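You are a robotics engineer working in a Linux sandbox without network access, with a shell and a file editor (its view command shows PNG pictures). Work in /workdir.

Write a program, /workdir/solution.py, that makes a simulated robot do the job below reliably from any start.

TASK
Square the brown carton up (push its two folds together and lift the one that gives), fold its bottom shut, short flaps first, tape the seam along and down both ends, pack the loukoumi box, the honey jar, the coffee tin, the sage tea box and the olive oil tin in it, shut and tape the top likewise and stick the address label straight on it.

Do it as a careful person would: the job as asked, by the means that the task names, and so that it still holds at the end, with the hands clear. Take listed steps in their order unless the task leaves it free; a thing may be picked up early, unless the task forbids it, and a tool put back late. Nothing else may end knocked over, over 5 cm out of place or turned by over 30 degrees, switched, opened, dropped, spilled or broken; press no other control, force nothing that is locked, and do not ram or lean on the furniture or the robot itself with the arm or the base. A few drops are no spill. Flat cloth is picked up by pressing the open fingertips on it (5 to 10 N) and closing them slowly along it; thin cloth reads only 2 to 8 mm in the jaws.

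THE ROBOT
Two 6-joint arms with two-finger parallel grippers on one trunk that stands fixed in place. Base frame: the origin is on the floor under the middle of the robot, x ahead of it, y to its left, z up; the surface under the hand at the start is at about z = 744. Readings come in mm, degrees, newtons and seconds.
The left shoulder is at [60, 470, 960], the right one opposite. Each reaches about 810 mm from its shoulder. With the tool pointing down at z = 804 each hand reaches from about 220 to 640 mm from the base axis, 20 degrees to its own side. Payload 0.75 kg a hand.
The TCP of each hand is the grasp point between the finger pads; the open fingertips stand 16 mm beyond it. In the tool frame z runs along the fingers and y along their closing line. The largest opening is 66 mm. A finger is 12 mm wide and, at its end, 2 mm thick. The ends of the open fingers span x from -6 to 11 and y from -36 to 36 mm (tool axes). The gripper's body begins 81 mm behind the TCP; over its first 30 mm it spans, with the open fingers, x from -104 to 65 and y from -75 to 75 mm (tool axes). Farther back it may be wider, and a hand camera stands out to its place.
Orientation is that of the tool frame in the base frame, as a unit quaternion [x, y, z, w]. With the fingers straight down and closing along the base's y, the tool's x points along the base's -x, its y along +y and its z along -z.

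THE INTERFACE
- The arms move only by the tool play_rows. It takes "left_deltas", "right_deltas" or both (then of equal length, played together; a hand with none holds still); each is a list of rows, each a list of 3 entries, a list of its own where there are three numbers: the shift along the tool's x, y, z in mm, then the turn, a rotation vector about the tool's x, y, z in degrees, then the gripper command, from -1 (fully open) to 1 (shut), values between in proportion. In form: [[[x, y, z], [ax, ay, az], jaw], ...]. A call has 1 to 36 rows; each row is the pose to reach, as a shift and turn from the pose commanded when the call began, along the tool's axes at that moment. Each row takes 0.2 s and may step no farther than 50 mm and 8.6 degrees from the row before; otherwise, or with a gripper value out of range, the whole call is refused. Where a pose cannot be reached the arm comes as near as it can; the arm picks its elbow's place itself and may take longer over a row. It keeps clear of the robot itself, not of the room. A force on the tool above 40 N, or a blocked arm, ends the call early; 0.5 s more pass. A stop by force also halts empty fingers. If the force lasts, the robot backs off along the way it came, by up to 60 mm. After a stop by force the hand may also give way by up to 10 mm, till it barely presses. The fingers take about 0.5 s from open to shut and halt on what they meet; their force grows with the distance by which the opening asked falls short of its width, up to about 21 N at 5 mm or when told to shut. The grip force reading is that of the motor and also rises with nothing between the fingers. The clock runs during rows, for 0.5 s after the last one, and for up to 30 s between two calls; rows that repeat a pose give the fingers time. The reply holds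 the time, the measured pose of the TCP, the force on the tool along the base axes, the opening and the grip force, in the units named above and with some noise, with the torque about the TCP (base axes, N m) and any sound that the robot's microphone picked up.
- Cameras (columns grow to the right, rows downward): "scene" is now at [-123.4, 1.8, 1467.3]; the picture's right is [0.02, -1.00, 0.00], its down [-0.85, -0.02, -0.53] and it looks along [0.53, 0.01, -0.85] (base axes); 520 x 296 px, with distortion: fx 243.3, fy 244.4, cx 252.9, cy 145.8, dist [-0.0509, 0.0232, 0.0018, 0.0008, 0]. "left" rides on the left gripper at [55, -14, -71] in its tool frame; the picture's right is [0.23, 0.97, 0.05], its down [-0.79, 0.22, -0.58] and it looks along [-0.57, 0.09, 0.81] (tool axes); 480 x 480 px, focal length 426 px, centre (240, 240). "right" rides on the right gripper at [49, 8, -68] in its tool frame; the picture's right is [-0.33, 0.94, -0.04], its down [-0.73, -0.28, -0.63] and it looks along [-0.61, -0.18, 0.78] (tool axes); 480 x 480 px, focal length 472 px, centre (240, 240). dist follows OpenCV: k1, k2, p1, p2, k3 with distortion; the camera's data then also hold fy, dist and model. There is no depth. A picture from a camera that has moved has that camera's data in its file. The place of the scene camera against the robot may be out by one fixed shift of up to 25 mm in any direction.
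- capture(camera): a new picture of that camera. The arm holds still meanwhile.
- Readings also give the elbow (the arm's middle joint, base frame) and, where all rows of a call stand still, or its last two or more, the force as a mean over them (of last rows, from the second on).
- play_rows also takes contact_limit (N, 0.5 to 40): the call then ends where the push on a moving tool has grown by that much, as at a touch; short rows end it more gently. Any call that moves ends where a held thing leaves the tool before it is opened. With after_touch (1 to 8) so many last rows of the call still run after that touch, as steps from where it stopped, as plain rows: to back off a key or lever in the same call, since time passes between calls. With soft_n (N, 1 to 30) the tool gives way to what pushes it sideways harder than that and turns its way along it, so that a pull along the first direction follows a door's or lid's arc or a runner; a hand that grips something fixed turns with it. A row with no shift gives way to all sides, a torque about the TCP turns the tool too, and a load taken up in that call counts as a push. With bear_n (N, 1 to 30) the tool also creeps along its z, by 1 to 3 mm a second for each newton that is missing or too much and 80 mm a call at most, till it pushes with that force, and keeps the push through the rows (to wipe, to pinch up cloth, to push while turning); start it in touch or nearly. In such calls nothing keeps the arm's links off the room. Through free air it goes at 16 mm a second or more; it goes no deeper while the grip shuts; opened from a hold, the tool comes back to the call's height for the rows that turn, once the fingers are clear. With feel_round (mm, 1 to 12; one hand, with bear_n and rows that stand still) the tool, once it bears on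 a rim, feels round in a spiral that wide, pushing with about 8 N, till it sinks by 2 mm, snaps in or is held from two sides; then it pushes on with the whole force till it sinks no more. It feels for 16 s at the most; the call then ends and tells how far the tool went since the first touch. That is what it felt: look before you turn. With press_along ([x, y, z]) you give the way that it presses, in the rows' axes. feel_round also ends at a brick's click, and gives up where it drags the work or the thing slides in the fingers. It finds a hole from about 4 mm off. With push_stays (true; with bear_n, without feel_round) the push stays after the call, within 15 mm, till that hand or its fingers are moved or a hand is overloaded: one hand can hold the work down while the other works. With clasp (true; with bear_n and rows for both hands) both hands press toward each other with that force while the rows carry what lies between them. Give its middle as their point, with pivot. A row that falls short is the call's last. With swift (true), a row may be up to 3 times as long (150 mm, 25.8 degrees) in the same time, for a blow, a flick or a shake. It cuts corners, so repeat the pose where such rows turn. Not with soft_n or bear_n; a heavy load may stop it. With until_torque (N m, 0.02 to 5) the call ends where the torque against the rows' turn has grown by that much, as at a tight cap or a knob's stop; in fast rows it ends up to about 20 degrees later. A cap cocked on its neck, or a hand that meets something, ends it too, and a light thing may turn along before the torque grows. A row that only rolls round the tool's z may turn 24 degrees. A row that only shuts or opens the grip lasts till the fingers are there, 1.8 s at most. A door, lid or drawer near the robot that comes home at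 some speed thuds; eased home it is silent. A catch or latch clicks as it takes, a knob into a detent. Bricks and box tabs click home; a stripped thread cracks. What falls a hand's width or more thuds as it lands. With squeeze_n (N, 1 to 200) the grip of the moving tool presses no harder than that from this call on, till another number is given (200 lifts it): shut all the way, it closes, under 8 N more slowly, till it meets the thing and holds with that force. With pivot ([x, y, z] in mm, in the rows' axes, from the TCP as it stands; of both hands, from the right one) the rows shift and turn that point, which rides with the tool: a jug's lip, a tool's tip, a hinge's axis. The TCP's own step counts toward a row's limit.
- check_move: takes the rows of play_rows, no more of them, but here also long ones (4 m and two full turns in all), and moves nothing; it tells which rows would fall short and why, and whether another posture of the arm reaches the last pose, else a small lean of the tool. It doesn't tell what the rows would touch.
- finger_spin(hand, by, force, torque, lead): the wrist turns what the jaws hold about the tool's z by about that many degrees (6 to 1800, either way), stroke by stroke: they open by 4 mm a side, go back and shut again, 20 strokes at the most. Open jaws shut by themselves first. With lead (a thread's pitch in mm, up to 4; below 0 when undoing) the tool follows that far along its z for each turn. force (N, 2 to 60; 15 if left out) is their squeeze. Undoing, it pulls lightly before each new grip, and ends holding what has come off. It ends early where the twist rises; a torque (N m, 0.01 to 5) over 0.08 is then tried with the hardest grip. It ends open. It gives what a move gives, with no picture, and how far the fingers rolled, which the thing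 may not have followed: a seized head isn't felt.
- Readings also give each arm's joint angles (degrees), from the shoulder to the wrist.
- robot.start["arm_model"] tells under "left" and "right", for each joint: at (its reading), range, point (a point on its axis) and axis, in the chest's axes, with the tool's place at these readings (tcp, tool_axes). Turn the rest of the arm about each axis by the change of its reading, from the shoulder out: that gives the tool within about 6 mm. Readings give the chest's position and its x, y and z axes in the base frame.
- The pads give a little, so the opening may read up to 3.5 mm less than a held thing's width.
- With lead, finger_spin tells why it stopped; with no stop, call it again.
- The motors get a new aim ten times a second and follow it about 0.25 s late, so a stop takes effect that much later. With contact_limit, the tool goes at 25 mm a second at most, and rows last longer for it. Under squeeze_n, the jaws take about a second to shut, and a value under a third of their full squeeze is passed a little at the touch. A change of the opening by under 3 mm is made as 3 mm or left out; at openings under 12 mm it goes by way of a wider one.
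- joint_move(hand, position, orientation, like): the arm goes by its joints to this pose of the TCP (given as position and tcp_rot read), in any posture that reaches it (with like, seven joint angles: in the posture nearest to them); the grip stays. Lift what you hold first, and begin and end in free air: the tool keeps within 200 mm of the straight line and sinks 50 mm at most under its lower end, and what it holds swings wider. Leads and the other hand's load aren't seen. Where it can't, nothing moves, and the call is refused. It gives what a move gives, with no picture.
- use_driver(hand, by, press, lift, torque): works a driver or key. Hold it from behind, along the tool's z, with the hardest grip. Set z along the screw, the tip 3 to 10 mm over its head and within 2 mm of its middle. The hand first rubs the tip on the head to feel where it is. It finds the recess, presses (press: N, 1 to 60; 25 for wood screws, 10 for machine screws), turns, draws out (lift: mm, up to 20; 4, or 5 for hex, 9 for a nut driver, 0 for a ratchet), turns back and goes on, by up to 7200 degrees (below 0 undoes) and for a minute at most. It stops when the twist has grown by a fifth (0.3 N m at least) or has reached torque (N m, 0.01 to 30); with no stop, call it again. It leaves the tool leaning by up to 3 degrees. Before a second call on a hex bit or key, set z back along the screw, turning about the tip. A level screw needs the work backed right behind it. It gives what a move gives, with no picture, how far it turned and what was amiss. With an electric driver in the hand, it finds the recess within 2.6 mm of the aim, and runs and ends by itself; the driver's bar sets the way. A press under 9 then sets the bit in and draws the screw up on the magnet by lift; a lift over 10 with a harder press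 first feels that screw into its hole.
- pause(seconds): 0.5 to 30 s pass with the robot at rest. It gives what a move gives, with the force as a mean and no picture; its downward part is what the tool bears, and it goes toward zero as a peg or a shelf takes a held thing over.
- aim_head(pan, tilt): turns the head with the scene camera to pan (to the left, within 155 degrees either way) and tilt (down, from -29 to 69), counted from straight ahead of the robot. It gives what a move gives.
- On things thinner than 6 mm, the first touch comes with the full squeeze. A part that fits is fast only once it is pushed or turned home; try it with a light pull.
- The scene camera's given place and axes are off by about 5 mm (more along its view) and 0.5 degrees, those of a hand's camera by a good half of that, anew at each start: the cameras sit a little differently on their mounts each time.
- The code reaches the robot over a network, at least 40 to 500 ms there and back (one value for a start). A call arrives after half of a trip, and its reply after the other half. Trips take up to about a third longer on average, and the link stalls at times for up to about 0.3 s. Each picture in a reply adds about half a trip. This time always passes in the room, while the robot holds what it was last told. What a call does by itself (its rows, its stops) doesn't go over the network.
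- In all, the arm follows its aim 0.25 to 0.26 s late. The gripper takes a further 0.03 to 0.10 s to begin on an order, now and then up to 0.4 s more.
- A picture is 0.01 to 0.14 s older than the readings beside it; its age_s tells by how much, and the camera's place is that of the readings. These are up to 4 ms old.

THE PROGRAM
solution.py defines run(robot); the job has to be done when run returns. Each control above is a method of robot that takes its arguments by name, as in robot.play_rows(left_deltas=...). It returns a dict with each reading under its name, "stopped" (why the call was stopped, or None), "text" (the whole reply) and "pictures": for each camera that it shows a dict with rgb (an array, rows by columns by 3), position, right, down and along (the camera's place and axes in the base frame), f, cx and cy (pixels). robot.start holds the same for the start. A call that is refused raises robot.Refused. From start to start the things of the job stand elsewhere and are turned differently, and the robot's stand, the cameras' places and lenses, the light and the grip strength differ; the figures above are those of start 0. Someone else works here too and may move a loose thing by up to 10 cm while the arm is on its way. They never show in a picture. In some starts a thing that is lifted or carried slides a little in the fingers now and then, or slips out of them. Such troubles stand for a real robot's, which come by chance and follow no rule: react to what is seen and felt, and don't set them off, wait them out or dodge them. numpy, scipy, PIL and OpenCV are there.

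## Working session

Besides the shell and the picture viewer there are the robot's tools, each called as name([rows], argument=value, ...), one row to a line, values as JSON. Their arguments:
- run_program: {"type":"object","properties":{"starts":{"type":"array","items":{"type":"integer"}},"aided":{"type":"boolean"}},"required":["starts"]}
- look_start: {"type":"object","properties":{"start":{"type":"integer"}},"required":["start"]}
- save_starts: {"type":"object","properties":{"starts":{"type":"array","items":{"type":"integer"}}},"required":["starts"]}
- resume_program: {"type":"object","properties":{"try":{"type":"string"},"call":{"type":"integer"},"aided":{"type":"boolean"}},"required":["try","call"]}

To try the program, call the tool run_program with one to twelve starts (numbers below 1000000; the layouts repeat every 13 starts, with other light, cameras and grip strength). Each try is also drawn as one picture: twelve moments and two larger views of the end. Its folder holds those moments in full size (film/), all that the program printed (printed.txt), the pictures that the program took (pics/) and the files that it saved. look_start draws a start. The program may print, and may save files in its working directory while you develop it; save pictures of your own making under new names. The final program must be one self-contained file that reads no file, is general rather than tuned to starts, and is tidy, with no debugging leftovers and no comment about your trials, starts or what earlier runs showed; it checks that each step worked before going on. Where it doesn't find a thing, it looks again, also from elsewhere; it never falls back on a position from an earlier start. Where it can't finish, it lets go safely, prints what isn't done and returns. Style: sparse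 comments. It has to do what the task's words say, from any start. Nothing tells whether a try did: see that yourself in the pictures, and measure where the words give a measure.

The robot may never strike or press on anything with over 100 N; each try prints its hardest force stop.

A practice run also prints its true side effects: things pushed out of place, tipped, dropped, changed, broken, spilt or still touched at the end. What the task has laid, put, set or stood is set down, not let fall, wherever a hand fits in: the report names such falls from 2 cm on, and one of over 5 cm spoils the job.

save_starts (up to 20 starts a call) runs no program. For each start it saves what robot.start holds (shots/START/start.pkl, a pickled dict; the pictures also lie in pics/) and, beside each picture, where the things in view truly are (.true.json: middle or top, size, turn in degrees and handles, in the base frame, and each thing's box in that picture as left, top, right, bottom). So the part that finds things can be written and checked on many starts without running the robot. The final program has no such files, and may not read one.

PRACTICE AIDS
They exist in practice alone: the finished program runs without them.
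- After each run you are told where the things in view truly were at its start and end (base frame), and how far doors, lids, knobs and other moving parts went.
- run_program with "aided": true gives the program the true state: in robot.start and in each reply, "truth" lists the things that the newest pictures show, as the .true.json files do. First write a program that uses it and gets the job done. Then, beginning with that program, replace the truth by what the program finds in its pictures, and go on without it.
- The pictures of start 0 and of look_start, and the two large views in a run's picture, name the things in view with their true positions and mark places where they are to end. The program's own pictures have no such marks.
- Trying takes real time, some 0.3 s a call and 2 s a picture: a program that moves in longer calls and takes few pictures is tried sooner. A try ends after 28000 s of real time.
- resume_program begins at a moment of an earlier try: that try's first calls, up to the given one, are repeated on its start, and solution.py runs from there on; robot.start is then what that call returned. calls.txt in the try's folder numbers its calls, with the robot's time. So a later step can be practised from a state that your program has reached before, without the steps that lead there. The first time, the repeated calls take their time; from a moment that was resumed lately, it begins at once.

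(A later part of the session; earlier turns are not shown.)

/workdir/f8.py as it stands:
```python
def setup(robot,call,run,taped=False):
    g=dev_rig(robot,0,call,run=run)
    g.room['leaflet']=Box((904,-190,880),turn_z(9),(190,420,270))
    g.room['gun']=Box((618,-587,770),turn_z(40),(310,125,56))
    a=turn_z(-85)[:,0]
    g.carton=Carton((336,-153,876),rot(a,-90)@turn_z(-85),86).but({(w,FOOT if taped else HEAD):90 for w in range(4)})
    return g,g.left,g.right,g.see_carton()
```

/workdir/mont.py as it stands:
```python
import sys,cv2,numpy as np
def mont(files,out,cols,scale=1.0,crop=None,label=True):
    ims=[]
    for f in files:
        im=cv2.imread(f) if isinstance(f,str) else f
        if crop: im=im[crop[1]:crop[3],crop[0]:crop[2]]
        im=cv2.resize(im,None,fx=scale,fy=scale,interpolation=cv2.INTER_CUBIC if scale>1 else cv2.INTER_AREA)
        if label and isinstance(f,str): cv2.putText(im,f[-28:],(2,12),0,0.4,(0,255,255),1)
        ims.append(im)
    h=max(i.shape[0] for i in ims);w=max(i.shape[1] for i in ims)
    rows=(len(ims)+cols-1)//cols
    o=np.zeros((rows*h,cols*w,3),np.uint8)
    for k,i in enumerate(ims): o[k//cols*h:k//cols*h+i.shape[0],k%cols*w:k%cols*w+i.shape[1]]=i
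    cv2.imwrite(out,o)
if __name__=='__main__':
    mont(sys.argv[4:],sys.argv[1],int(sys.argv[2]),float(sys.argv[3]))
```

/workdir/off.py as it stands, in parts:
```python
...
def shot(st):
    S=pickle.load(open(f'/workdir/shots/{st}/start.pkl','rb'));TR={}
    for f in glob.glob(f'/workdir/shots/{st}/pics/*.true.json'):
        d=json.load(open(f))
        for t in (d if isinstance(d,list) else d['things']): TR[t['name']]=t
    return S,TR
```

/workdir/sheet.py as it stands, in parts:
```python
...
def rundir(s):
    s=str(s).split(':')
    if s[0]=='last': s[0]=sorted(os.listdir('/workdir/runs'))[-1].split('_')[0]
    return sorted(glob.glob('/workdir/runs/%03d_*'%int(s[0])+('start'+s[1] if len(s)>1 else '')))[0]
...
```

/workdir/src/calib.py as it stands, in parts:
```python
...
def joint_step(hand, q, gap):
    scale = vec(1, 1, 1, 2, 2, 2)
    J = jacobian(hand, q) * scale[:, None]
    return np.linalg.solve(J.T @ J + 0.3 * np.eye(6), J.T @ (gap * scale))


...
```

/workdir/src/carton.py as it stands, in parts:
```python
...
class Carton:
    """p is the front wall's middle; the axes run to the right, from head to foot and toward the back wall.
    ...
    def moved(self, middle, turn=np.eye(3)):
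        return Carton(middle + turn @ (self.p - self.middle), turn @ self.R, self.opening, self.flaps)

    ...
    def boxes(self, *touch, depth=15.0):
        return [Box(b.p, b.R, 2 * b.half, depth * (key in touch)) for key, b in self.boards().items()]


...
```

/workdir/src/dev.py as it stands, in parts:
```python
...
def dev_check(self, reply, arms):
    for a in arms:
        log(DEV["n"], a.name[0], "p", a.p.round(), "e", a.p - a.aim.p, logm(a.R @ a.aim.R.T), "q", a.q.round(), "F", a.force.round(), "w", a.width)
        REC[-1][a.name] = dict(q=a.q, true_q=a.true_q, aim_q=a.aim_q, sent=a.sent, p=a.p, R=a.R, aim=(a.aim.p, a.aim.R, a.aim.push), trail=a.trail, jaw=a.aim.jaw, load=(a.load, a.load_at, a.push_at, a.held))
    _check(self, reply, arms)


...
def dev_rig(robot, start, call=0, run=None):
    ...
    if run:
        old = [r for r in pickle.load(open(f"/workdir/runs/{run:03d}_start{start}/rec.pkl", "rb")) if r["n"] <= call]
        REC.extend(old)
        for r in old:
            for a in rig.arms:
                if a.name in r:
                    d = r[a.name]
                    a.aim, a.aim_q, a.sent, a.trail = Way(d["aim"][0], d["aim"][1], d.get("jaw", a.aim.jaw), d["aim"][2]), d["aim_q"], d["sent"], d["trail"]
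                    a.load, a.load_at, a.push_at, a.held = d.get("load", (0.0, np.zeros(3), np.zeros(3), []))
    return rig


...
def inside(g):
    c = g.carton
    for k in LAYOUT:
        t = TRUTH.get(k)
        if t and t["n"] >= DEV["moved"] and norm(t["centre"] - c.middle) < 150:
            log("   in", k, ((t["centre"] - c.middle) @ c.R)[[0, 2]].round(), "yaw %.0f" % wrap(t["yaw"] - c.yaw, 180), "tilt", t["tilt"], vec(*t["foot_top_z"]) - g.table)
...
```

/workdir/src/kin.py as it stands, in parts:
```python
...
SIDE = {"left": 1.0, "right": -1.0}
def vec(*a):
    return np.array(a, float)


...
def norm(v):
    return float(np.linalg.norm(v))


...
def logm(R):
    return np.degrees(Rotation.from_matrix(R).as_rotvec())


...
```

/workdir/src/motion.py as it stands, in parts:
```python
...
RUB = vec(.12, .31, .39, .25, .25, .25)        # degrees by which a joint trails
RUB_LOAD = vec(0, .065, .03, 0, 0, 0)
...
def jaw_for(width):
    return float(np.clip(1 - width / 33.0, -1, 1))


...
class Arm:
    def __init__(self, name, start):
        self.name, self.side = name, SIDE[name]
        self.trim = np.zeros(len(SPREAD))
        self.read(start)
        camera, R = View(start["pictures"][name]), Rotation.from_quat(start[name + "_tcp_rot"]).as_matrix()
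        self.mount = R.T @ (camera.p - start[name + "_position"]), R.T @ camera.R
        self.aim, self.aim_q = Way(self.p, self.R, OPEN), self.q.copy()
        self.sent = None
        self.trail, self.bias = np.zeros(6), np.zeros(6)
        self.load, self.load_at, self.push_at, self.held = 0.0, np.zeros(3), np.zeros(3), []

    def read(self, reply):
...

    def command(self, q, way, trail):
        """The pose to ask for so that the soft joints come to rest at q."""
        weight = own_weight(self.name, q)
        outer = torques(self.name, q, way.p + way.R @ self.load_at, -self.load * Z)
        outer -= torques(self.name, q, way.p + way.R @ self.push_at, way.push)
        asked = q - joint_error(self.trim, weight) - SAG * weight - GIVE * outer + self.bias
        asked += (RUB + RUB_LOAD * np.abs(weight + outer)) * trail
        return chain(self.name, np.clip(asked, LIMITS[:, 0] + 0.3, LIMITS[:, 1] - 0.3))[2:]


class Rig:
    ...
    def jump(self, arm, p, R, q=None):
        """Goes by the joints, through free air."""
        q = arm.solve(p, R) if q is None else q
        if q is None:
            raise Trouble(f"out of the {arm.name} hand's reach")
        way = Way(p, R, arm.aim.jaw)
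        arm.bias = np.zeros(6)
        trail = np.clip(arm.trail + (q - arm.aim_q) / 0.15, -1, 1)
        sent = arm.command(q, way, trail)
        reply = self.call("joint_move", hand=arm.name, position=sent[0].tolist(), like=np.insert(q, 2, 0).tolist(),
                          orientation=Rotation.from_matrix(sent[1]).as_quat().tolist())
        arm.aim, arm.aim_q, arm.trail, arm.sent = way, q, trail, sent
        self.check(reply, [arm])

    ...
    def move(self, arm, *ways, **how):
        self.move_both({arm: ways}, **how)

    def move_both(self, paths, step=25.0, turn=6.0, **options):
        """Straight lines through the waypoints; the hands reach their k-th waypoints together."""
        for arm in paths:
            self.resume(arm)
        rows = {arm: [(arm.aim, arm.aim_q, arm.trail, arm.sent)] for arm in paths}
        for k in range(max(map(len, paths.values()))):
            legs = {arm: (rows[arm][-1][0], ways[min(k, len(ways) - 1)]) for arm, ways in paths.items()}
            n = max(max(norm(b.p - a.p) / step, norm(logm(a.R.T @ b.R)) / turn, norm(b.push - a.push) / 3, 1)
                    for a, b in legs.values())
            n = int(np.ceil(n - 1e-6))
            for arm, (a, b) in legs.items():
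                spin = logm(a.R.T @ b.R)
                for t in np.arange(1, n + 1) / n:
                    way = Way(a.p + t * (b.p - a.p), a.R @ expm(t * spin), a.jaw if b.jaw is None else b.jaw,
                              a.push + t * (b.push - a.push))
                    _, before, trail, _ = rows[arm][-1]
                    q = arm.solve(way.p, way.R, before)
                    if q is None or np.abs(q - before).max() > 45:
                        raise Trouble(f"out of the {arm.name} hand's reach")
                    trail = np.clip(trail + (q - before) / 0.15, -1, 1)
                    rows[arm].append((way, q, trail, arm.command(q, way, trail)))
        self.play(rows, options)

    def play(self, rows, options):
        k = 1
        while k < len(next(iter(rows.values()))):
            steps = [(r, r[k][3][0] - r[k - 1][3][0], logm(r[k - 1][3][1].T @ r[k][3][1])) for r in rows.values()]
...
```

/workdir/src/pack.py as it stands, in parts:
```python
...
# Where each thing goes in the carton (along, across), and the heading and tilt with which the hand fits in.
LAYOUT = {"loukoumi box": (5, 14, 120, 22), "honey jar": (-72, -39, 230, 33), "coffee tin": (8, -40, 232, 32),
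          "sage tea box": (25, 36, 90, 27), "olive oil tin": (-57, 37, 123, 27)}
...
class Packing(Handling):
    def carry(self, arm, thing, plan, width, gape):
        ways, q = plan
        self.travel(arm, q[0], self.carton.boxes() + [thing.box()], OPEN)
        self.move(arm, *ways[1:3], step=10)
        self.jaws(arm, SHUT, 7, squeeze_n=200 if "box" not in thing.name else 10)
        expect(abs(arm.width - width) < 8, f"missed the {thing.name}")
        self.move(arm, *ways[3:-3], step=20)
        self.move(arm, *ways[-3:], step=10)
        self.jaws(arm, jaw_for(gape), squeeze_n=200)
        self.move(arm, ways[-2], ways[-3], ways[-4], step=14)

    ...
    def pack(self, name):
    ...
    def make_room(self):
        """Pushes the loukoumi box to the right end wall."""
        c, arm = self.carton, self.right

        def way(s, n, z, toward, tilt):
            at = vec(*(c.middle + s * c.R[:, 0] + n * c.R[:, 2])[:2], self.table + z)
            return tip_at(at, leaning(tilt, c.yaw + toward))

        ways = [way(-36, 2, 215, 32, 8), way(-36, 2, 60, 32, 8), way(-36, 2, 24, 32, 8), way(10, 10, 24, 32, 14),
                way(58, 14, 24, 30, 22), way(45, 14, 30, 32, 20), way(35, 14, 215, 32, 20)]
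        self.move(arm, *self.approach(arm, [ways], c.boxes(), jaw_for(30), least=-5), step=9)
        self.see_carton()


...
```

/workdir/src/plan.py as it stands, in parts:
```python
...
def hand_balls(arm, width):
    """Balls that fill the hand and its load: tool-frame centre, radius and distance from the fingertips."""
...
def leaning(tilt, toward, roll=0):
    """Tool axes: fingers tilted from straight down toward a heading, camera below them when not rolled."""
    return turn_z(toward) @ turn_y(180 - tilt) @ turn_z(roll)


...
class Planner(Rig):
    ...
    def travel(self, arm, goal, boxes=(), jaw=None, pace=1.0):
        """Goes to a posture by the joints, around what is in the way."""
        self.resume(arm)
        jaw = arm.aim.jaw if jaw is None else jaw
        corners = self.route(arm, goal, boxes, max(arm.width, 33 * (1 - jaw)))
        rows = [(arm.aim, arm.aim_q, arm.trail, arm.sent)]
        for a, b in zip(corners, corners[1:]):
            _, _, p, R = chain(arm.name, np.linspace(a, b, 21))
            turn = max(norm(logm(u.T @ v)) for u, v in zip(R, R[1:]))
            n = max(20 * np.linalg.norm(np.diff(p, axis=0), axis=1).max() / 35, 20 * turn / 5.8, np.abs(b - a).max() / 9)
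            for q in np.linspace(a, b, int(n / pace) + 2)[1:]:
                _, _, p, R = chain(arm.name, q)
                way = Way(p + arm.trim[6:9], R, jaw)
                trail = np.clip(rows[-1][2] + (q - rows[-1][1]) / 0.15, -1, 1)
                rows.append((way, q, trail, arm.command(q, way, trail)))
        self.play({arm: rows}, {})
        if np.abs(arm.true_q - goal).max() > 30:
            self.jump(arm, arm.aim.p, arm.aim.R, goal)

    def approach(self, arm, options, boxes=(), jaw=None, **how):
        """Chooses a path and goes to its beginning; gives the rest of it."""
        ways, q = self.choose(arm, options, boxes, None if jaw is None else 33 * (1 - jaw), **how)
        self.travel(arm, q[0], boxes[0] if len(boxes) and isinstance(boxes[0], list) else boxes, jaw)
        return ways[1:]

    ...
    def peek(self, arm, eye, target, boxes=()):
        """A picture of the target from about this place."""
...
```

resume_program(try="053_start0", call=203, aided=true)

```text
start 0: the program ran to its end; ended at 471 s after 46 calls; force stops 1, the hardest at 50 N; side effects: none; picture: runs/058_start0/film.png
truly, at the start (base frame, mm): loukoumi box middle [358.0, 102.0, 761.0], turned 27.0 degrees; brown carton inside top [418.0, -147.0, 828.0], turned -81.0 degrees; honey jar middle [561.0, 271.0, 775.0], turned -93.0 degrees; coffee tin middle [426.0, 236.0, 782.0], turned 5.0 degrees; sage tea box middle [335.0, 230.0, 779.0], turned -167.0 degrees; olive oil tin middle [671.0, 144.0, 782.0], turned -80.0 degrees; address label middle [486.0, 102.0, 819.0], turned -76.0 degrees; brown carton left bottom flap middle [370.0, -115.0, 753.0], turned to 0.0 degrees (shut 90.0, open 0.0); brown carton front bottom flap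 middle [372.0, -155.0, 746.0], turned to 0.0 degrees (shut 90.0, open 0.0); label feeder middle [511.0, 108.0, 782.0], turned -76.0 degrees; brown carton left wall middle [456.0, -101.0, 753.0], turned to 2.0 degrees (shut 90.0, open 0.0); brown carton back bottom flap middle [398.0, -313.0, 756.0], turned to 0.0 degrees (shut 90.0, open 0.0); brown carton left top flap middle [542.0, -87.0, 753.0], turned to 0.0 degrees (shut 90.0, open 0.0); brown carton back wall middle [488.0, -298.0, 756.0], turned to 178.0 degrees (shut 90.0, open 0.0); brown carton front top flap middle [552.0, -126.0, 746.0], turned to 0.0 degrees (shut 90.0, open 0.0); brown carton back top flap middle [578.0, -284.0, 756.0], turned to 0.0 degrees (shut 90.0, open 0.0)
truly, at the end (base frame, mm): brown carton middle [514.0, -249.0, 797.0], turned -89.0 degrees; loukoumi box middle [449.0, -250.0, 769.0], turned 32.0 degrees; brown carton inside top [432.0, -250.0, 752.0], turned -89.0 degrees; honey jar middle [561.0, 271.0, 775.0], turned -93.0 degrees; coffee tin middle [426.0, 236.0, 782.0], turned 5.0 degrees; sage tea box middle [335.0, 230.0, 779.0], turned -167.0 degrees; olive oil tin middle [671.0, 144.0, 782.0], turned -80.0 degrees; address label middle [486.0, 102.0, 819.0], turned -76.0 degrees; brown carton left top flap middle [430.0, -132.0, 884.0], turned to -0.1 degrees (shut 90.0, open 0.0); brown carton front top flap middle [514.0, -249.0, 888.0], turned to -0.3 degrees (shut 90.0, open 0.0); brown carton left wall middle [430.0, -132.0, 797.0], turned to 87.6 degrees (shut 90.0, open 0.0); brown carton back top flap middle [351.0, -258.0, 888.0], turned to 0.3 degrees (shut 90.0, open 0.0); brown carton left bottom flap middle [432.0, -172.0, 750.0], turned to 89.9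 degrees (shut 90.0, open 0.0); brown carton back wall middle [350.0, -258.0, 797.0], turned to 92.4 degrees (shut 90.0, open 0.0); brown carton front bottom flap middle [473.0, -250.0, 746.0], turned to 90.2 degrees (shut 90.0, open 0.0); brown carton back bottom flap middle [391.0, -257.0, 746.0], turned to 90.2 degrees (shut 90.0, open 0.0)
truly, parts that move: brown carton left bottom flap turns from 90 (shut) to 0 (open) degrees: 0 at the start, 0 to 90 on the way, 89.9 at the end; brown carton front bottom flap turns from 90 (shut) to 0 (open) degrees: 0 at the start, 0 to 90.3 on the way, 90.2 at the end; brown carton left wall turns from 90 (shut) to 0 (open) degrees: 2 at the start, 2 to 87.6 on the way, 87.6 at the end; brown carton back bottom flap turns from 90 (shut) to 0 (open) degrees: 0 at the start, 0 to 90.3 on the way, 90.2 at the end; brown carton left top flap turns from 90 (shut) to 0 (open) degrees: 0 at the start, -0.1 to 0 on the way, -0.1 at the end; brown carton back wall turns from 90 (shut) to 0 (open) degrees: 178 at the start, 92.4 to 178 on the way, 92.4 at the end; brown carton front top flap turns from 90 (shut) to 0 (open) degrees: 0 at the start, -2 to 2.7 on the way, -0.3 at the end; brown carton back top flap turns from 90 (shut) to 0 (open) degrees: 0 at the start, 0 to 1.2 on the way, 0.3 at the end
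```

```bash
cd /workdir; cat > lc <<'E'
#!/bin/bash
/workdir/lg $1 | grep -v -e pic -e chose -e '^[0-9]* [lr] p ' | cut -c1-170
E
chmod +x lc; ./lc
```

```text
 C 206 mid [421 -231 876] yaw -91 up [-0.0, -1.0, -0.0] open 88 H[90, 90, 90, 90] F[0, 0, 0, 0]
 C 214 mid [417 -231 828] yaw -90 up [-0.0, -0.0, 1.0] open 92 H[1, 0, 0, 0] F[90, 90, 90, 90]
 C 226 mid [431 -254 797] yaw -89 up [0.0, -1.0, 0.0] open 92 H[1, 1, 0, 0] F[90, 90, 90, 90]
 C 247 mid [432 -254 797] yaw -89 up [0.0, -1.0, -0.0] open 92 H[1, 1, 0, 0] F[90, 90, 90, 90]
 in loukoumi box [-4 17] yaw -59 tilt 0 [8 41]
249 !! ['stops so far: 1, the hardest at 50 N', 'stopped in row 18 (right hand): the force on the tool passed its limit at 50 N (the readings are from after the stop); th
Traceback (most recent call last):
<run_path>.Trouble: the arm was stopped: stopped in row 18 (right hand): the force on the tool passed its limit at 50 N (the readings are from after the stop); the comman
```

```bash
cd /workdir; cat > t.py <<'E'
from off import *
S,TR=shot(0)
class F: start=S
g=Planner(F);g.table=0;R=g.right;R.mount=(vec(52,11,-70),R.mount[1])
c=Carton((0,-80,52.5),np.column_stack([X,-Z,Y]),90);c=c.moved(vec(0,0,52.5));B=c.boxes()
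def gap(p,Rt,w):
    b=hand_balls(R,w);cc=p[:,None]+np.einsum('nij,kj->nki',Rt,b[:,:3]-[0,0,16]);gp=1e9
    for bx in B:
        d=np.maximum(np.abs((cc-bx.p)@bx.R)-bx.half,0);gp=np.minimum(gp,(np.linalg.norm(d,axis=-1)-b[:,3]).min(-1))
    return gp
o=[(t,y) for t in range(0,40,3) for y in range(20,50,5)];Rs=np.array([leaning(t,y) for t,y in o])
for s,n in((-45,0),(-42,8),(-38,2),(-35,10),(-20,12),(10,18),(35,20),(56,20),(56,10),(56,28)):
    gp=np.min([gap(np.tile(vec(s,n,26),(len(o),1))+k*Z,Rs,30) for k in (0,20,40,60,80,100,130)],0);i=gp.argmax();print(s,n,round(gp[i]),o[i])
E
python3 t.py
```

```text
-45 0 3 (0, 35)
-42 8 1 (3, 30)
-38 2 5 (3, 30)
-35 10 3 (9, 35)
-20 12 8 (12, 35)
10 18 10 (18, 35)
35 20 9 (21, 40)
56 20 9 (21, 40)
56 10 3 (18, 45)
56 28 11 (27, 45)
```

```bash
cd /workdir; ./lq | sed -n '/^227/,/^248/p'; python3 sheet.py last lrs 212 249 5 .55
```

```text
11
```

View /workdir/v/a.png

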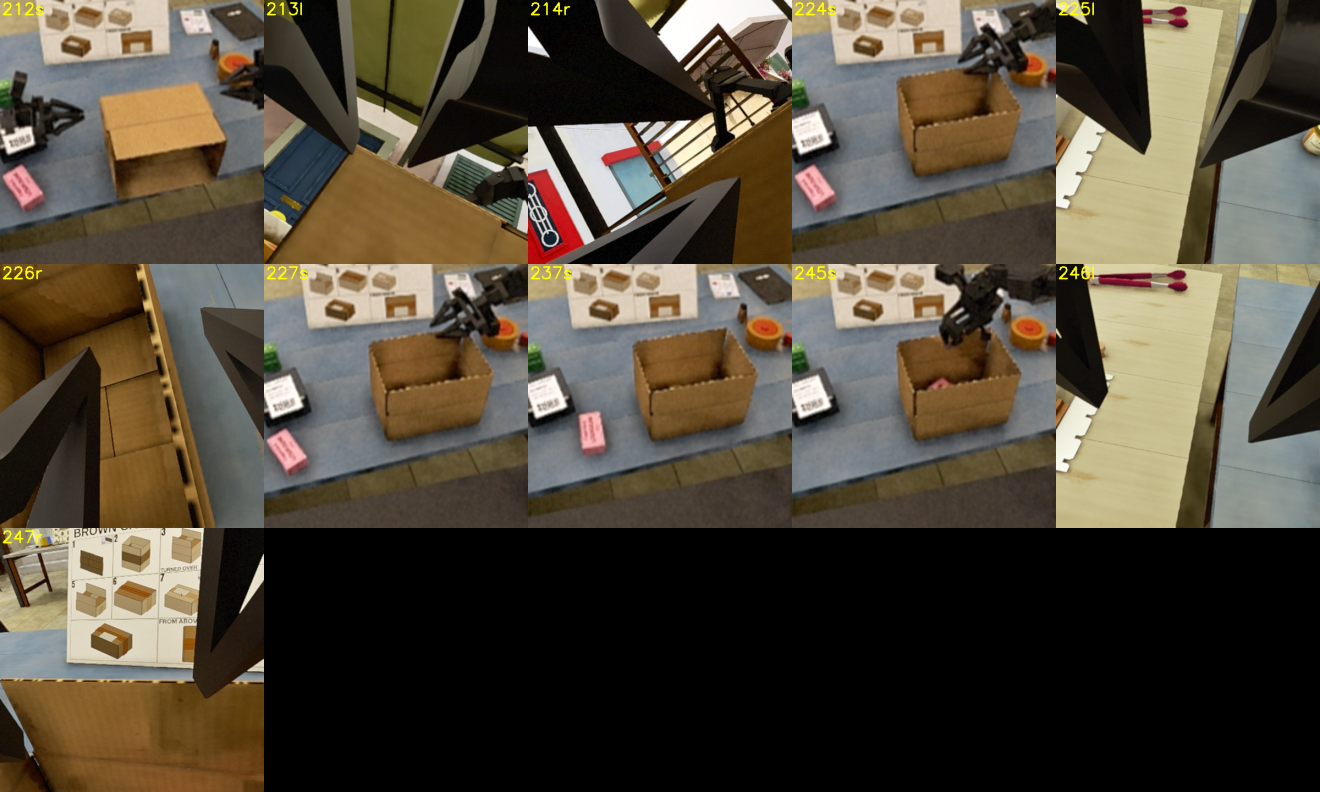

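```bash
cd /workdir; ./lq | sed -n '/^238/,/^249/p' | cut -c1-100; python3 - <<'E'
s=open('/workdir/src/pack.py').read()
s=s.replace("(5, 14, 120, 22)","(20, 14, 122, 22)")
s=s.replace('''[way(-36, 2, 215, 32, 8), way(-36, 2, 60, 32, 8), way(-36, 2, 24, 32, 8), way(10, 10, 24, 32, 14),
                way(58, 14, 24, 30, 22), way(45, 14, 30, 32, 20), way(35, 14, 215, 32, 20)]''','''[way(-35, 2, 215, 30, 4), way(-35, 2, 26, 30, 4), way(-20, 10, 26, 34, 11), way(10, 18, 26, 35, 18),
                way(58, 20, 26, 38, 21), way(40, 20, 30, 38, 21), way(40, 20, 215, 38, 21)]''')
open('/workdir/src/pack.py','w').write(s)
E
cat > e8.py <<'E'
def main(robot):
    g,L,R,c=setup(robot,223,58,1);T=g.table
    for k in LAYOUT:
        g.pack(k);inside(g)
        if 'louk' in k: g.make_room();inside(g)
    g.peek(R,c.middle+vec(-30,0,330),c.middle,c.boxes());inside(g)
E
./mk f8.py e8.py; python3 dry.py 58 223
```

```text
238 r p [386 5 852] e [-4.6 3 4.9]  F [-6 -13 1] w 65.7
239 r p [386 3 776] e [-5.2 1 3.6]  F [1 2 3] w 65.7
240 r p [385 3 774] e [-5.6 0.8 1.8]  F [0 0 1] w 50.9
241 r p [444 -257 974] e [-0.8 2.1 -3 ]  F [10 6 -1] w 50.9
242 r p [443 -257 780] e [-2.4 1.8 2.3]  F [-1 0 10] w 50.9
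243 r p [443 -256 780] e [-2.5 2.5 2.4]  F [-2 -0 1] w 64.2
244 r p [446 -258 978] e [1.1 1.1 1.4]  F [0 1 -6] w 64.2
 C 247 mid [432 -254 797] yaw -89  open 92 H[1, 1, 0, 0] F[90, 90, 90, 90]
 in loukoumi box [-4 17] yaw -59 tilt 0 [8 41]
248 r p [432 -214 976] e [-0.3 2 1.4]  F [-8 -8 -3] w 30.0
249 !! ['stops so far: 1, the hardest at 50 N', 'stopped in row 18 (right hand): the force on the to
dry ok
```

```bash
cd /workdir; cat > t.py <<'E'
from off import *
np.set_printoptions(precision=2)
for r in pickle.load(open(rundir(sys.argv[1])+'/rec.pkl','rb')):
    for h in SIDE:
        if h in r and int(sys.argv[2])<=r['n']<=int(sys.argv[3]):
            d=r[h];print(r['n'],h[0],len(r['kw'].get(h+'_deltas',[])),d['true_q']-d['aim_q'],d['trail'].round().astype(int),d['q'].round().astype(int))
E
python3 t.py 58 215 248
```

```text
215 l 32 [-0.32 -0.03  0.17  0.07 -0.39 -0.37] [-1 -1  1  1  1 -1] [ -3 -17 112   1  86   1]
216 r 27 [ 0.15 -0.33  0.1  -0.36 -0.15  0.52] [ 1 -1  1 -1 -1 -1] [-17 -14 147  65  64   1]
217 r 20 [-0.61 -1.41 -0.27 -1.15 -1.2   1.77] [ 1  1  1  1  1 -1] [   7   25  167  126   97 -101]
218 r 7 [-0.47 -1.16  0.1  -1.29 -0.83  0.86] [ 1 -1 -1  1 -1  1] [ 27  22 157 146  89 -91]
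219 r 4 [-0.35 -1.1  -0.05 -1.08 -0.95  1.32] [ 1 -1 -1  1 -1  1] [ 27  23 157 147  89 -91]
220 r 31 [ 0.29  0.48 -0.62 -0.13  0.81 -0.3 ] [-1  1 -1 -1  1  1] [ 7 24 83 63 78 74]
221 r 17 [-0.06 -1.47 -0.73  1.31  1.19  0.13] [-1  1  1  1 -1 -1] [ 7 33 91 69 71 58]
222 r 3 [-0.04 -1.52 -0.89  1.12  1.3   0.93] [-1  1  1  1 -1 -1] [ 7 33 91 69 71 58]
223 r 3 [ 0.4   0.25 -0.37  0.05  0.37  0.49] [-1 -1 -1 -1  1  1] [-1 30 90 63 79 60]
228 r 21 [-0.07  0.64 -0.39  0.01  0.65 -0.95] [ 1 -1  1 -1  1 -1] [ -2 -16 111   1  86  -5]
229 l 16 [ 0.37 -0.27  0.3   0.01  0.05 -0.03] [ 1  1 -1 -1 -1  1] [ 56  30  89 -13  62  93]
230 l 8 [ 0.18  0.01 -0.06 -0.09  0.06  0.23] [ 1  1  1 -1 -1  1] [ 56  38  91 -15  52  97]
231 l 7 [ 0.23  0.03  0.24 -0.44 -0.16  0.33] [ 1  1  1 -1 -1  1] [ 56  38  91 -15  52  97]
232 l 11 [-0.06 -0.37  0.59  0.14 -0.24 -0.07] [ 1  1 -1  1  1 -1] [ 58  45  56 -10  74  65]
233 l 11 [-0.13 -0.18  0.32  0.21 -0.38 -0.42] [ 1  1  1 -1 -1  1] [ 58  53  61 -11  61  67]
234 l 3 [-0.   -0.15  0.32 -0.39 -0.36  0.1 ] [ 1  1  1 -1 -1  1] [ 58  53  61 -12  61  67]
235 l 8 [ 0.07 -0.01 -0.21  0.15  0.2  -0.24] [ 1 -1 -1  1  1 -1] [ 58  46  56 -10  74  64]
236 l 20 [-0.05 -0.05  0.14  0.09 -0.1  -0.21] [-1 -1  1  1  1 -1] [ -3 -17 112   1  87   1]
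238 r 22 [ 0.38 -0.86  0.6   0.49 -0.45 -0.63] [ 1  1 -1 -1 -1  1] [ 62  44  65 -21  61  68]
239 r 8 [ 0.43 -1.    1.21  0.12 -0.49 -0.42] [ 1  1  1 -1 -1  1] [ 62  51  68 -23  53  72]
240 r 7 [ 0.45 -0.76  1.12  0.15 -0.44 -0.07] [ 1  1  1 -1 -1  1] [ 62  51  68 -23  53  72]
241 r 29 [ 0.11  0.57 -0.29  0.49  0.4  -0.47] [-1 -1  1  1 -1 -1] [ 29   4 104   2  51  -6]
242 r 21 [-0.06 -0.44  0.07  3.24  0.73 -3.73] [-1  1  1  1 -1 -1] [ 28  25 117   8  16 -12]
243 r 3 [ 0.05 -0.42  0.02  3.09  0.75 -3.49] [-1  1  1  1 -1 -1] [ 28  25 117   8  16 -12]
244 r 15 [-0.03  0.41 -0.91  0.25  0.93 -0.23] [-1 -1 -1 -1  1  1] [ 28   4 103   2  51  -6]
248 r 16 [ 0.11  0.06 -0.38  0.25  0.2  -0.44] [ 1  1 -1 -1  1  1] [38 19 80 -7 82 94]
```

```bash
cd /workdir; python3 - <<'E'
s=open('src/motion.py').read()
s=s.replace("self.trail, self.bias = np.zeros(6), np.zeros(6)","self.trail, self.bias, self.rub = np.zeros(6), np.zeros(6), RUB.copy()")
s=s.replace("asked += (RUB + RUB_LOAD","asked += (self.rub + RUB_LOAD").replace("        arm.bias = np.zeros(6)\n","")
s=s.replace('''    def command(self''','''    def learn(self, share):
        """Makes up from now on for a share of what the joints have just missed their aim by."""
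        miss = np.clip(joint_step(self.name, self.q, np.r_[self.aim.p - self.p, logm(self.aim.R @ self.R.T)]), -1.2, 1.2)
        self.bias = np.clip(self.bias + share / 2 * miss, -1.2, 1.2)
        self.rub = np.clip(self.rub + share / 2 * miss * self.trail, 0, 1.5)

    def command(self''')
s=s.replace('''    def move_both(self, paths, step=25.0, turn=6.0, **options):
        """Straight lines through the waypoints; the hands reach their k-th waypoints together."""''','''    def move_both(self, paths, step=25.0, turn=6.0, free=False, **options):
        """Straight lines through the waypoints, which the hands reach together; free: they end touching nothing."""''')
s=s.replace('''        self.play(rows, options)

    def play''','''        self.play(rows, options)
        for arm in paths if free else ():
            arm.learn(0.85)

    def play''')
open('src/motion.py','w').write(s)
s=open('src/plan.py').read()
s=s.replace('''arm.aim.R, goal)
''','''arm.aim.R, goal)
        arm.learn(0.5)
''');open('src/plan.py','w').write(s)
s=open('src/pack.py').read()
s=s.replace('''        self.move(arm, *ways[1:3], step=10)
''','''        self.move(arm, ways[1], step=10, free=True)
        self.move(arm, ways[2], step=10)
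''').replace('''        self.move(arm, *ways[3:-3], step=20)
        self.move(arm, *ways[-3:], step=10)
''','''        self.move(arm, *ways[3:-3], step=20, free=True)
        self.move(arm, ways[-3], step=12, free=True)
        self.move(arm, *ways[-2:], step=9)
''');open('src/pack.py','w').write(s)
s=open('src/dev.py').read()
s=s.replace("trail=a.trail,","trail=a.trail, br=(a.bias, a.rub),").replace('''                    a.load, a.load_at, a.push_at, a.held =''','''                    a.bias, a.rub = d.get("br", (a.bias, a.rub))
                    a.load, a.load_at, a.push_at, a.held =''');open('src/dev.py','w').write(s)
E
./mk f8.py e8.py; python3 dry.py 58 223
```

```text
dry ok
```

resume_program(try="058_start0", call=223, aided=true)

```text
start 0: the program ran to its end; ended at 452 s after 20 calls; force stops 0; side effects: parcel sweets is still touched; picture: runs/059_start0/film.png
truly, at the start (base frame, mm): loukoumi box middle [358.0, 102.0, 761.0], turned 27.0 degrees; brown carton inside top [418.0, -147.0, 828.0], turned -81.0 degrees; honey jar middle [561.0, 271.0, 775.0], turned -93.0 degrees; coffee tin middle [426.0, 236.0, 782.0], turned 5.0 degrees; sage tea box middle [335.0, 230.0, 779.0], turned -167.0 degrees; olive oil tin middle [671.0, 144.0, 782.0], turned -80.0 degrees; address label middle [486.0, 102.0, 819.0], turned -76.0 degrees; brown carton left bottom flap middle [370.0, -115.0, 753.0], turned to 0.0 degrees (shut 90.0, open 0.0); brown carton front bottom flap middle [372.0, -155.0, 746.0], turned to 0.0 degrees (shut 90.0, open 0.0); label feeder middle [511.0, 108.0, 782.0], turned -76.0 degrees; brown carton left wall middle [456.0, -101.0, 753.0], turned to 2.0 degrees (shut 90.0, open 0.0); brown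 carton back bottom flap middle [398.0, -313.0, 756.0], turned to 0.0 degrees (shut 90.0, open 0.0); brown carton left top flap middle [542.0, -87.0, 753.0], turned to 0.0 degrees (shut 90.0, open 0.0); brown carton back wall middle [488.0, -298.0, 756.0], turned to 178.0 degrees (shut 90.0, open 0.0); brown carton front top flap middle [552.0, -126.0, 746.0], turned to 0.0 degrees (shut 90.0, open 0.0); brown carton back top flap middle [578.0, -284.0, 756.0], turned to 0.0 degrees (shut 90.0, open 0.0)
truly, at the end (base frame, mm): brown carton middle [517.0, -251.0, 797.0], turned -91.0 degrees; loukoumi box middle [371.0, 31.0, 761.0], turned 21.0 degrees; honey jar middle [561.0, 271.0, 775.0], turned -93.0 degrees; coffee tin middle [426.0, 236.0, 782.0], turned 5.0 degrees; sage tea box middle [335.0, 230.0, 779.0], turned -167.0 degrees; olive oil tin middle [671.0, 144.0, 782.0], turned -80.0 degrees; address label middle [486.0, 102.0, 819.0], turned -76.0 degrees; brown carton left wall middle [437.0, -131.0, 797.0], turned to 87.6 degrees (shut 90.0, open 0.0); label feeder middle [511.0, 108.0, 782.0], turned -76.0 degrees; brown carton left top flap middle [437.0, -131.0, 884.0], turned to -0.1 degrees (shut 90.0, open 0.0); brown carton back wall middle [354.0, -255.0, 797.0], turned to 92.4 degrees (shut 90.0, open 0.0); brown carton back top flap middle [355.0, -255.0, 888.0], turned to 1.1 degrees (shut 90.0, open 0.0); brown carton front top flap middle [517.0, -251.0, 888.0], turned to 0.9 degrees (shut 90.0, open 0.0); notched rail middle [434.0, 683.0, 746.0], turned 3.0 degrees; notched rail middle [431.0, 742.0, 776.0], turned 3.0 degrees; brown carton right top flap middle [434.0, -374.0, 884.0], turned to 0.7 degrees (shut 90.0, open 0.0)
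truly, parts that move: brown carton left bottom flap turns from 90 (shut) to 0 (open) degrees: 0 at the start, 0 to 90 on the way, 89.9 at the end; brown carton front bottom flap turns from 90 (shut) to 0 (open) degrees: 0 at the start, 0 to 90.3 on the way, 90.2 at the end; brown carton left wall turns from 90 (shut) to 0 (open) degrees: 2 at the start, 2 to 87.6 on the way, 87.6 at the end; brown carton back bottom flap turns from 90 (shut) to 0 (open) degrees: 0 at the start, 0 to 90.3 on the way, 90.2 at the end; brown carton left top flap turns from 90 (shut) to 0 (open) degrees: 0 at the start, -0.1 to 0 on the way, -0.1 at the end; brown carton back wall turns from 90 (shut) to 0 (open) degrees: 178 at the start, 92.4 to 178 on the way, 92.4 at the end; brown carton front top flap turns from 90 (shut) to 0 (open) degrees: 0 at the start, -2.6 to 1.7 on the way, 0.9 at the end; brown carton back top flap turns from 90 (shut) to 0 (open) degrees: 0 at the start, 0 to 1.2 on the way, 1.1 at the end
```

```bash
cd /workdir; ./lc | tail -22;  ./lq | grep ' p ' | sed -E 's/.* e (\[[^]]*\]).*/\1/' | tail -40 | tr '\n' ' '
```

```text
 C 226 mid [436 -253 797] yaw -91 up [0.0, -1.0, -0.0] open 92 H[1, 1, 1, 0] F[90, 90, 90, 90]
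Traceback (most recent call last):
<run_path>.Trouble: missed the loukoumi box

[-7.5 -3 -16 ] [-3.1 -0.2 0.8] [-0.4 0.3 -0.9] [-0.8 1.4 -0.3] [-0.7 2.6 -1.8] [1.3 2.3 -0.3] [-0.3 1.6 -3.8] [-0.4 0 1.6] [-0.1 -0.1 0.9] [-0.4 -2.3 4.5] [-1 -0.2 1 ] [-1.9 8.1 9.3] [-0.2 9.7 6.4] [2.7 11.2 24.5] [18.3 5.2 24.3] 
```

```bash
cd /workdir; ./lg | grep -v -e pic | tail -16 | cut -c1-150 | head -9;  python3 t.py 59 226 248 | head -0; cat > jq.py <<'E'
from off import *
np.set_printoptions(precision=2)
for r in pickle.load(open(rundir(sys.argv[1])+'/rec.pkl','rb')):
    for h in SIDE:
        if h in r and int(sys.argv[2])<=r['n']<=int(sys.argv[3]):
            d=r[h];print(r['n'],h[0],len(r['kw'].get(h+'_deltas',[])),d['true_q']-d['aim_q'],d['trail'].round().astype(int),d['q'].round().astype(int),r['r'][h+'_ft_force'])
E
python3 jq.py 59 228 228; ls runs/059_start0/film
```

```text
237 l p [365 -2 877] e [-0.4 -2.3 4.5] [-0.6 -0.1 0.2] q [61 46 55 -11 79 87] F [1 -1 -7] w 66.1
 chose l of 1 score -0.9 gap 200.7 tilt 0 toward -180 [-2 -17 111 0 85 -2] 0.0s
238 l p [329 480 1041] e [-1 -0.2 1 ] [-0.1 -0 0.3] q [-3 -17 112 1 87 2] F [8 1 3] w 66.1
 chose r of 4 score -8.6 gap 4.7 tilt 22 toward 31 [26 25 118 8 15 -13] 0.0s
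240 r p [362 10 856] e [-1.9 8.1 9.3] [2.7 -1.9 0.1] q [63 36 79 -20 47 52] F [-4 -10 2] w 65.7
241 r p [364 12 813] e [-0.2 9.7 6.4] [2.2 -1.5 0.4] q [63 41 79 -21 43 54] F [0 0 4] w 65.7
242 r p [367 13 796] e [2.7 11.2 24.5] [2.3 -2 1.1] q [63 43 79 -23 40 54] F [-10 -15 27] w 66.1
243 r p [382 7 796] e [18.3 5.2 24.3] [2.8 -2.6 -1 ] q [61 44 78 -23 40 55] F [-2 -7 20] w 0.0
Traceback (most recent call last):
228 r 23 [-2.86 -1.61  4.54  2.84 -3.68 -3.13] [-1 -1  1 -1  1 -1] [ -5 -18 116   3  82  -8] [7.8, -0.8, 3.0]
00_344s.png
01_366s.png
02_366s.png
03_385s.png
04_406s.png
05_407s.png
06_407s.png
07_407s.png
08_430s.png
09_437s.png
10_437s.png
11_452s.pngException ignored on flushing sys.stdout:
BrokenPipeError: [Errno 32] Broken pipe
```

```bash
cd /workdir; python3 - <<'E'
s=open('src/plan.py').read()
s=s.replace("if np.abs(arm.true_q - goal).max() > 30:","if np.abs(arm.true_q - goal).max() > 30 or norm(arm.p - arm.aim.p) > 8 or norm(logm(arm.R.T @ arm.aim.R)) > 2.5:");open('src/plan.py','w').write(s)
E
./mk f8.py e8.py; python3 dry.py 58 223; sed -n '215,230p' runs/058_start0/calls.txt | tr '\n' ';'; echo;  sed -n '215,230p' runs/059_start0/calls.txt | tr '\n' ';'; cat runs/059_start0/printed.txt | head
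```

```text
dry ok
215 378.1 s play_rows;216 385.4 s play_rows;217 390.0 s play_rows;218 391.9 s play_rows;219 393.7 s play_rows;220 400.5 s play_rows;221 404.5 s play_rows;222 406.7 s play_rows;223 407.9 s play_rows;224 407.9 s capture;225 408.0 s capture;226 408.1 s capture;227 408.2 s capture;228 413.5 s play_rows;229 417.3 s play_rows;230 419.5 s play_rows;
215 378.1 s play_rows;216 385.4 s play_rows;217 390.0 s play_rows;218 391.9 s play_rows;219 393.7 s play_rows;220 400.5 s play_rows;221 404.5 s play_rows;222 405.9 s play_rows;223 407.1 s play_rows;224 407.1 s capture;225 407.2 s capture;226 407.3 s capture;227 407.4 s capture;228 413.2 s play_rows;229 417.0 s play_rows;230 418.4 s play_rows;
```

resume_program(try="058_start0", call=223, aided=true)

```text
start 0: the program ran to its end; ended at 717 s after 137 calls; force stops 0; side effects: none; picture: runs/060_start0/film.png
truly, at the start (base frame, mm): loukoumi box middle [358.0, 102.0, 761.0], turned 27.0 degrees; brown carton inside top [418.0, -147.0, 828.0], turned -81.0 degrees; honey jar middle [561.0, 271.0, 775.0], turned -93.0 degrees; coffee tin middle [426.0, 236.0, 782.0], turned 5.0 degrees; sage tea box middle [335.0, 230.0, 779.0], turned -167.0 degrees; olive oil tin middle [671.0, 144.0, 782.0], turned -80.0 degrees; address label middle [486.0, 102.0, 819.0], turned -76.0 degrees; brown carton left bottom flap middle [370.0, -115.0, 753.0], turned to 0.0 degrees (shut 90.0, open 0.0); brown carton front bottom flap middle [372.0, -155.0, 746.0], turned to 0.0 degrees (shut 90.0, open 0.0); label feeder middle [511.0, 108.0, 782.0], turned -76.0 degrees; brown carton left wall middle [456.0, -101.0, 753.0], turned to 2.0 degrees (shut 90.0, open 0.0); brown carton back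 bottom flap middle [398.0, -313.0, 756.0], turned to 0.0 degrees (shut 90.0, open 0.0); brown carton left top flap middle [542.0, -87.0, 753.0], turned to 0.0 degrees (shut 90.0, open 0.0); brown carton back wall middle [488.0, -298.0, 756.0], turned to 178.0 degrees (shut 90.0, open 0.0); brown carton front top flap middle [552.0, -126.0, 746.0], turned to 0.0 degrees (shut 90.0, open 0.0); brown carton back top flap middle [578.0, -284.0, 756.0], turned to 0.0 degrees (shut 90.0, open 0.0)
truly, at the end (base frame, mm): brown carton middle [523.0, -266.0, 797.0], turned -91.0 degrees; loukoumi box middle [465.0, -330.0, 768.0], turned 37.0 degrees; brown carton inside top [442.0, -265.0, 752.0], turned -91.0 degrees; honey jar middle [404.0, -196.0, 783.0], turned -121.0 degrees; coffee tin middle [401.0, -272.0, 786.0], turned -3.0 degrees; sage tea box middle [466.0, -222.0, 772.0], turned 45.0 degrees; olive oil tin middle [478.0, -211.0, 831.0], turned -146.0 degrees; address label middle [486.0, 102.0, 819.0], turned -76.0 degrees; brown carton back top flap middle [360.0, -270.0, 888.0], turned to 0.2 degrees (shut 90.0, open 0.0); brown carton left top flap middle [444.0, -146.0, 884.0], turned to -0.1 degrees (shut 90.0, open 0.0); brown carton front top flap middle [524.0, -266.0, 888.0], turned to -1.4 degrees (shut 90.0, open 0.0); brown carton right top flap middle [439.0, -389.0, 884.0], turned to 0.7 degrees (shut 90.0, open 0.0); brown carton back wall middle [360.0, -270.0, 797.0], turned to 92.4 degrees (shut 90.0, open 0.0); brown carton left wall middle [444.0, -146.0, 797.0], turned to 87.6 degrees (shut 90.0, open 0.0); brown carton right wall middle [439.0, -390.0, 797.0], turned to 87.6 degrees (shut 90.0, open 0.0); brown carton back bottom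 flap middle [400.0, -270.0, 746.0], turned to 90.0 degrees (shut 90.0, open 0.0)
truly, parts that move: brown carton left bottom flap turns from 90 (shut) to 0 (open) degrees: 0 at the start, 0 to 89.9 on the way, 89.7 at the end; brown carton front bottom flap turns from 90 (shut) to 0 (open) degrees: 0 at the start, 0 to 90.2 on the way, 90.2 at the end; brown carton left wall turns from 90 (shut) to 0 (open) degrees: 2 at the start, 2 to 87.6 on the way, 87.6 at the end; brown carton back bottom flap turns from 90 (shut) to 0 (open) degrees: 0 at the start, 0 to 90.2 on the way, 90 at the end; brown carton left top flap turns from 90 (shut) to 0 (open) degrees: 0 at the start, -0.1 to 0 on the way, -0.1 at the end; brown carton back wall turns from 90 (shut) to 0 (open) degrees: 178 at the start, 92.4 to 178 on the way, 92.4 at the end; brown carton front top flap turns from 90 (shut) to 0 (open) degrees: 0 at the start, -1.8 to 0.9 on the way, -1.4 at the end; brown carton back top flap turns from 90 (shut) to 0 (open) degrees: 0 at the start, 0 to 1.1 on the way, 0.2 at the end
```

```bash
cd /workdir; ./lc | tail -22;  ./lq | grep ' p ' | sed -E 's/.* e (\[[^]]*\]).*/\1/' | tail -30 | tr '\n' ' '
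```

```text
 C 226 mid [436 -253 797] yaw -91 up [-0.0, -1.0, -0.0] open 92 H[1, 1, 1, 0] F[90, 90, 90, 90]
 C 252 mid [436 -253 797] yaw -91 up [0.0, -1.0, -0.0] open 92 H[1, 1, 1, 0] F[90, 90, 90, 90]
 in loukoumi box [17 12] yaw -57 tilt 3 [4 43]
 C 258 mid [441 -268 797] yaw -91 up [0.0, -1.0, -0.0] open 92 H[0, 1, 1, 0] F[90, 90, 90, 90]
 in loukoumi box [63 25] yaw -51 tilt 0 [7 42]
 C 283 mid [441 -268 797] yaw -91 up [0.0, -1.0, -0.0] open 92 H[0, 1, 1, 0] F[90, 90, 90, 90]
 in loukoumi box [63 25] yaw -51 tilt 0 [7 42]
 C 308 mid [441 -268 797] yaw -91 up [0.0, -1.0, -0.0] open 92 H[0, 1, 1, 0] F[90, 90, 90, 90]
 in loukoumi box [63 25] yaw -51 tilt 0 [7 42]
 C 333 mid [441 -268 797] yaw -91 up [0.0, -1.0, -0.0] open 92 H[0, 1, 1, 0] F[90, 90, 90, 90]
 in loukoumi box [62 25] yaw -52 tilt 0 [7 42]
 in sage tea box [-46 23] yaw -44 tilt 90 [7 49]
 C 358 mid [441 -268 797] yaw -91 up [0.0, -1.0, 0.0] open 92 H[0, 1, -1, 0] F[90, 90, 90, 90]
 in loukoumi box [62 25] yaw -52 tilt 0 [7 42]
 in olive oil tin [-58 35] yaw -55 tilt 0 [49 125]
 in loukoumi box [62 25] yaw -52 tilt 0 [7 42]
 in honey jar [-71 -39] yaw -30 tilt 0 [7 70]
 in coffee tin [5 -40] yaw 88 tilt 0 [4 79]
 in sage tea box [-46 24] yaw -44 tilt 90 [7 49]
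 in olive oil tin [-58 35] yaw -55 tilt 0 [49 125]
[-0.2 -0.3 0.8] [-1 -0.3 0.7] [0.4 -0.2 -0.3] [0.5 -1.4 -2.7] [0.4 -0.5 -2.7] [0.7 -0.5 1.7] [5.6 8.8 10.5] [5.2 9.5 10.6] [-0.8 -0.4 -0.7] [1.1 0.3 2.6] [-2.9 -2.1 -0 ] [-2.2 -1.2 -3 ] [-0.3 -0.5 -0.5] [2.8 0 1.2] [-0.6 1.3 -1.9] [0.2 0.3 -1.9] [1.3 -0.9 0.9] [1.3 -1 1 ] [1.6 -2.8 4.3] [0.6 0.7 1 ] [-1.7 -2 -0.4] [0.3 1 -1.5] [-1.1 -0.2 -0.4] [-0.9 -1.4 -1.5] [1.2 -2.5 -3.1] [-0.1 -1 -0.8] [12.3 8 28.7] [0.6 1.2 1.5] [-0 0.1 2.7] [0 0.7 -0.3] 
```

```bash
cd /workdir; python3 - <<'E'
s=open('/workdir/src/pack.py').read()
s=s.replace("(20, 14, 122, 22)","(20, 10, 124, 19)")
i=s.index("        ways = [way(-35");j=s.index("        self.move(arm, *self.approach(arm, [ways]")
s=s[:i]+'''        ways = [way(-35, 2, 215, 30, 4), way(-35, 2, 26, 30, 4), way(-8, 2, 26, 25, 6), way(25, 0, 26, 5, 10),
                way(57, 0, 26, 0, 24), way(35, 0, 30, 0, 20), way(30, 0, 215, 0, 20)]
'''+s[j:].replace("jaw_for(30)","jaw_for(50)")
open('/workdir/src/pack.py','w').write(s)
E
./mk f8.py e8.py; python3 dry.py 58 223
```

```text
dry ok
```

resume_program(try="058_start0", call=223, aided=true)

```text
start 0: the program ran to its end; ended at 718 s after 137 calls; force stops 0; side effects: none; picture: runs/061_start0/film.png
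truly, at the start (base frame, mm): loukoumi box middle [358.0, 102.0, 761.0], turned 27.0 degrees; brown carton inside top [418.0, -147.0, 828.0], turned -81.0 degrees; honey jar middle [561.0, 271.0, 775.0], turned -93.0 degrees; coffee tin middle [426.0, 236.0, 782.0], turned 5.0 degrees; sage tea box middle [335.0, 230.0, 779.0], turned -167.0 degrees; olive oil tin middle [671.0, 144.0, 782.0], turned -80.0 degrees; address label middle [486.0, 102.0, 819.0], turned -76.0 degrees; brown carton left bottom flap middle [370.0, -115.0, 753.0], turned to 0.0 degrees (shut 90.0, open 0.0); brown carton front bottom flap middle [372.0, -155.0, 746.0], turned to 0.0 degrees (shut 90.0, open 0.0); label feeder middle [511.0, 108.0, 782.0], turned -76.0 degrees; brown carton left wall middle [456.0, -101.0, 753.0], turned to 2.0 degrees (shut 90.0, open 0.0); brown carton back bottom flap middle [398.0, -313.0, 756.0], turned to 0.0 degrees (shut 90.0, open 0.0); brown carton left top flap middle [542.0, -87.0, 753.0], turned to 0.0 degrees (shut 90.0, open 0.0); brown carton back wall middle [488.0, -298.0, 756.0], turned to 178.0 degrees (shut 90.0, open 0.0); brown carton front top flap middle [552.0, -126.0, 746.0], turned to 0.0 degrees (shut 90.0, open 0.0); brown carton back top flap middle [578.0, -284.0, 756.0], turned to 0.0 degrees (shut 90.0, open 0.0)
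truly, at the end (base frame, mm): brown carton middle [517.0, -251.0, 797.0], turned -91.0 degrees; loukoumi box middle [436.0, -332.0, 768.0], turned 0.0 degrees; brown carton inside top [435.0, -250.0, 752.0], turned -91.0 degrees; honey jar middle [400.0, -183.0, 783.0], turned -120.0 degrees; coffee tin middle [397.0, -259.0, 786.0], turned 0.0 degrees; sage tea box middle [472.0, -275.0, 785.0], turned 0.0 degrees; olive oil tin middle [472.0, -194.0, 789.0], turned -148.0 degrees; address label middle [486.0, 102.0, 819.0], turned -76.0 degrees; brown carton back top flap middle [354.0, -256.0, 888.0], turned to 0.6 degrees (shut 90.0, open 0.0); brown carton front top flap middle [517.0, -251.0, 888.0], turned to 0.9 degrees (shut 90.0, open 0.0); brown carton left top flap middle [437.0, -132.0, 884.0], turned to -0.1 degrees (shut 90.0, open 0.0); brown carton right top flap middle [434.0, -375.0, 884.0], turned to 0.7 degrees (shut 90.0, open 0.0); brown carton back wall middle [354.0, -255.0, 797.0], turned to 92.4 degrees (shut 90.0, open 0.0); brown carton left wall middle [437.0, -132.0, 797.0], turned to 87.6 degrees (shut 90.0, open 0.0); brown carton right wall middle [433.0, -375.0, 797.0], turned to 87.6 degrees (shut 90.0, open 0.0); brown carton back bottom flap middle [394.0, -256.0, 746.0], turned to 90.0 degrees (shut 90.0, open 0.0)
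truly, parts that move: brown carton left bottom flap turns from 90 (shut) to 0 (open) degrees: 0 at the start, 0 to 89.9 on the way, 89.7 at the end; brown carton front bottom flap turns from 90 (shut) to 0 (open) degrees: 0 at the start, 0 to 90.2 on the way, 90.2 at the end; brown carton left wall turns from 90 (shut) to 0 (open) degrees: 2 at the start, 2 to 87.6 on the way, 87.6 at the end; brown carton back bottom flap turns from 90 (shut) to 0 (open) degrees: 0 at the start, 0 to 90.2 on the way, 90 at the end; brown carton left top flap turns from 90 (shut) to 0 (open) degrees: 0 at the start, -0.1 to 0 on the way, -0.1 at the end; brown carton back wall turns from 90 (shut) to 0 (open) degrees: 178 at the start, 92.4 to 178 on the way, 92.4 at the end; brown carton front top flap turns from 90 (shut) to 0 (open) degrees: 0 at the start, 0 to 0.9 on the way, 0.9 at the end; brown carton back top flap turns from 90 (shut) to 0 (open) degrees: 0 at the start, 0 to 1.1 on the way, 0.6 at the end
```

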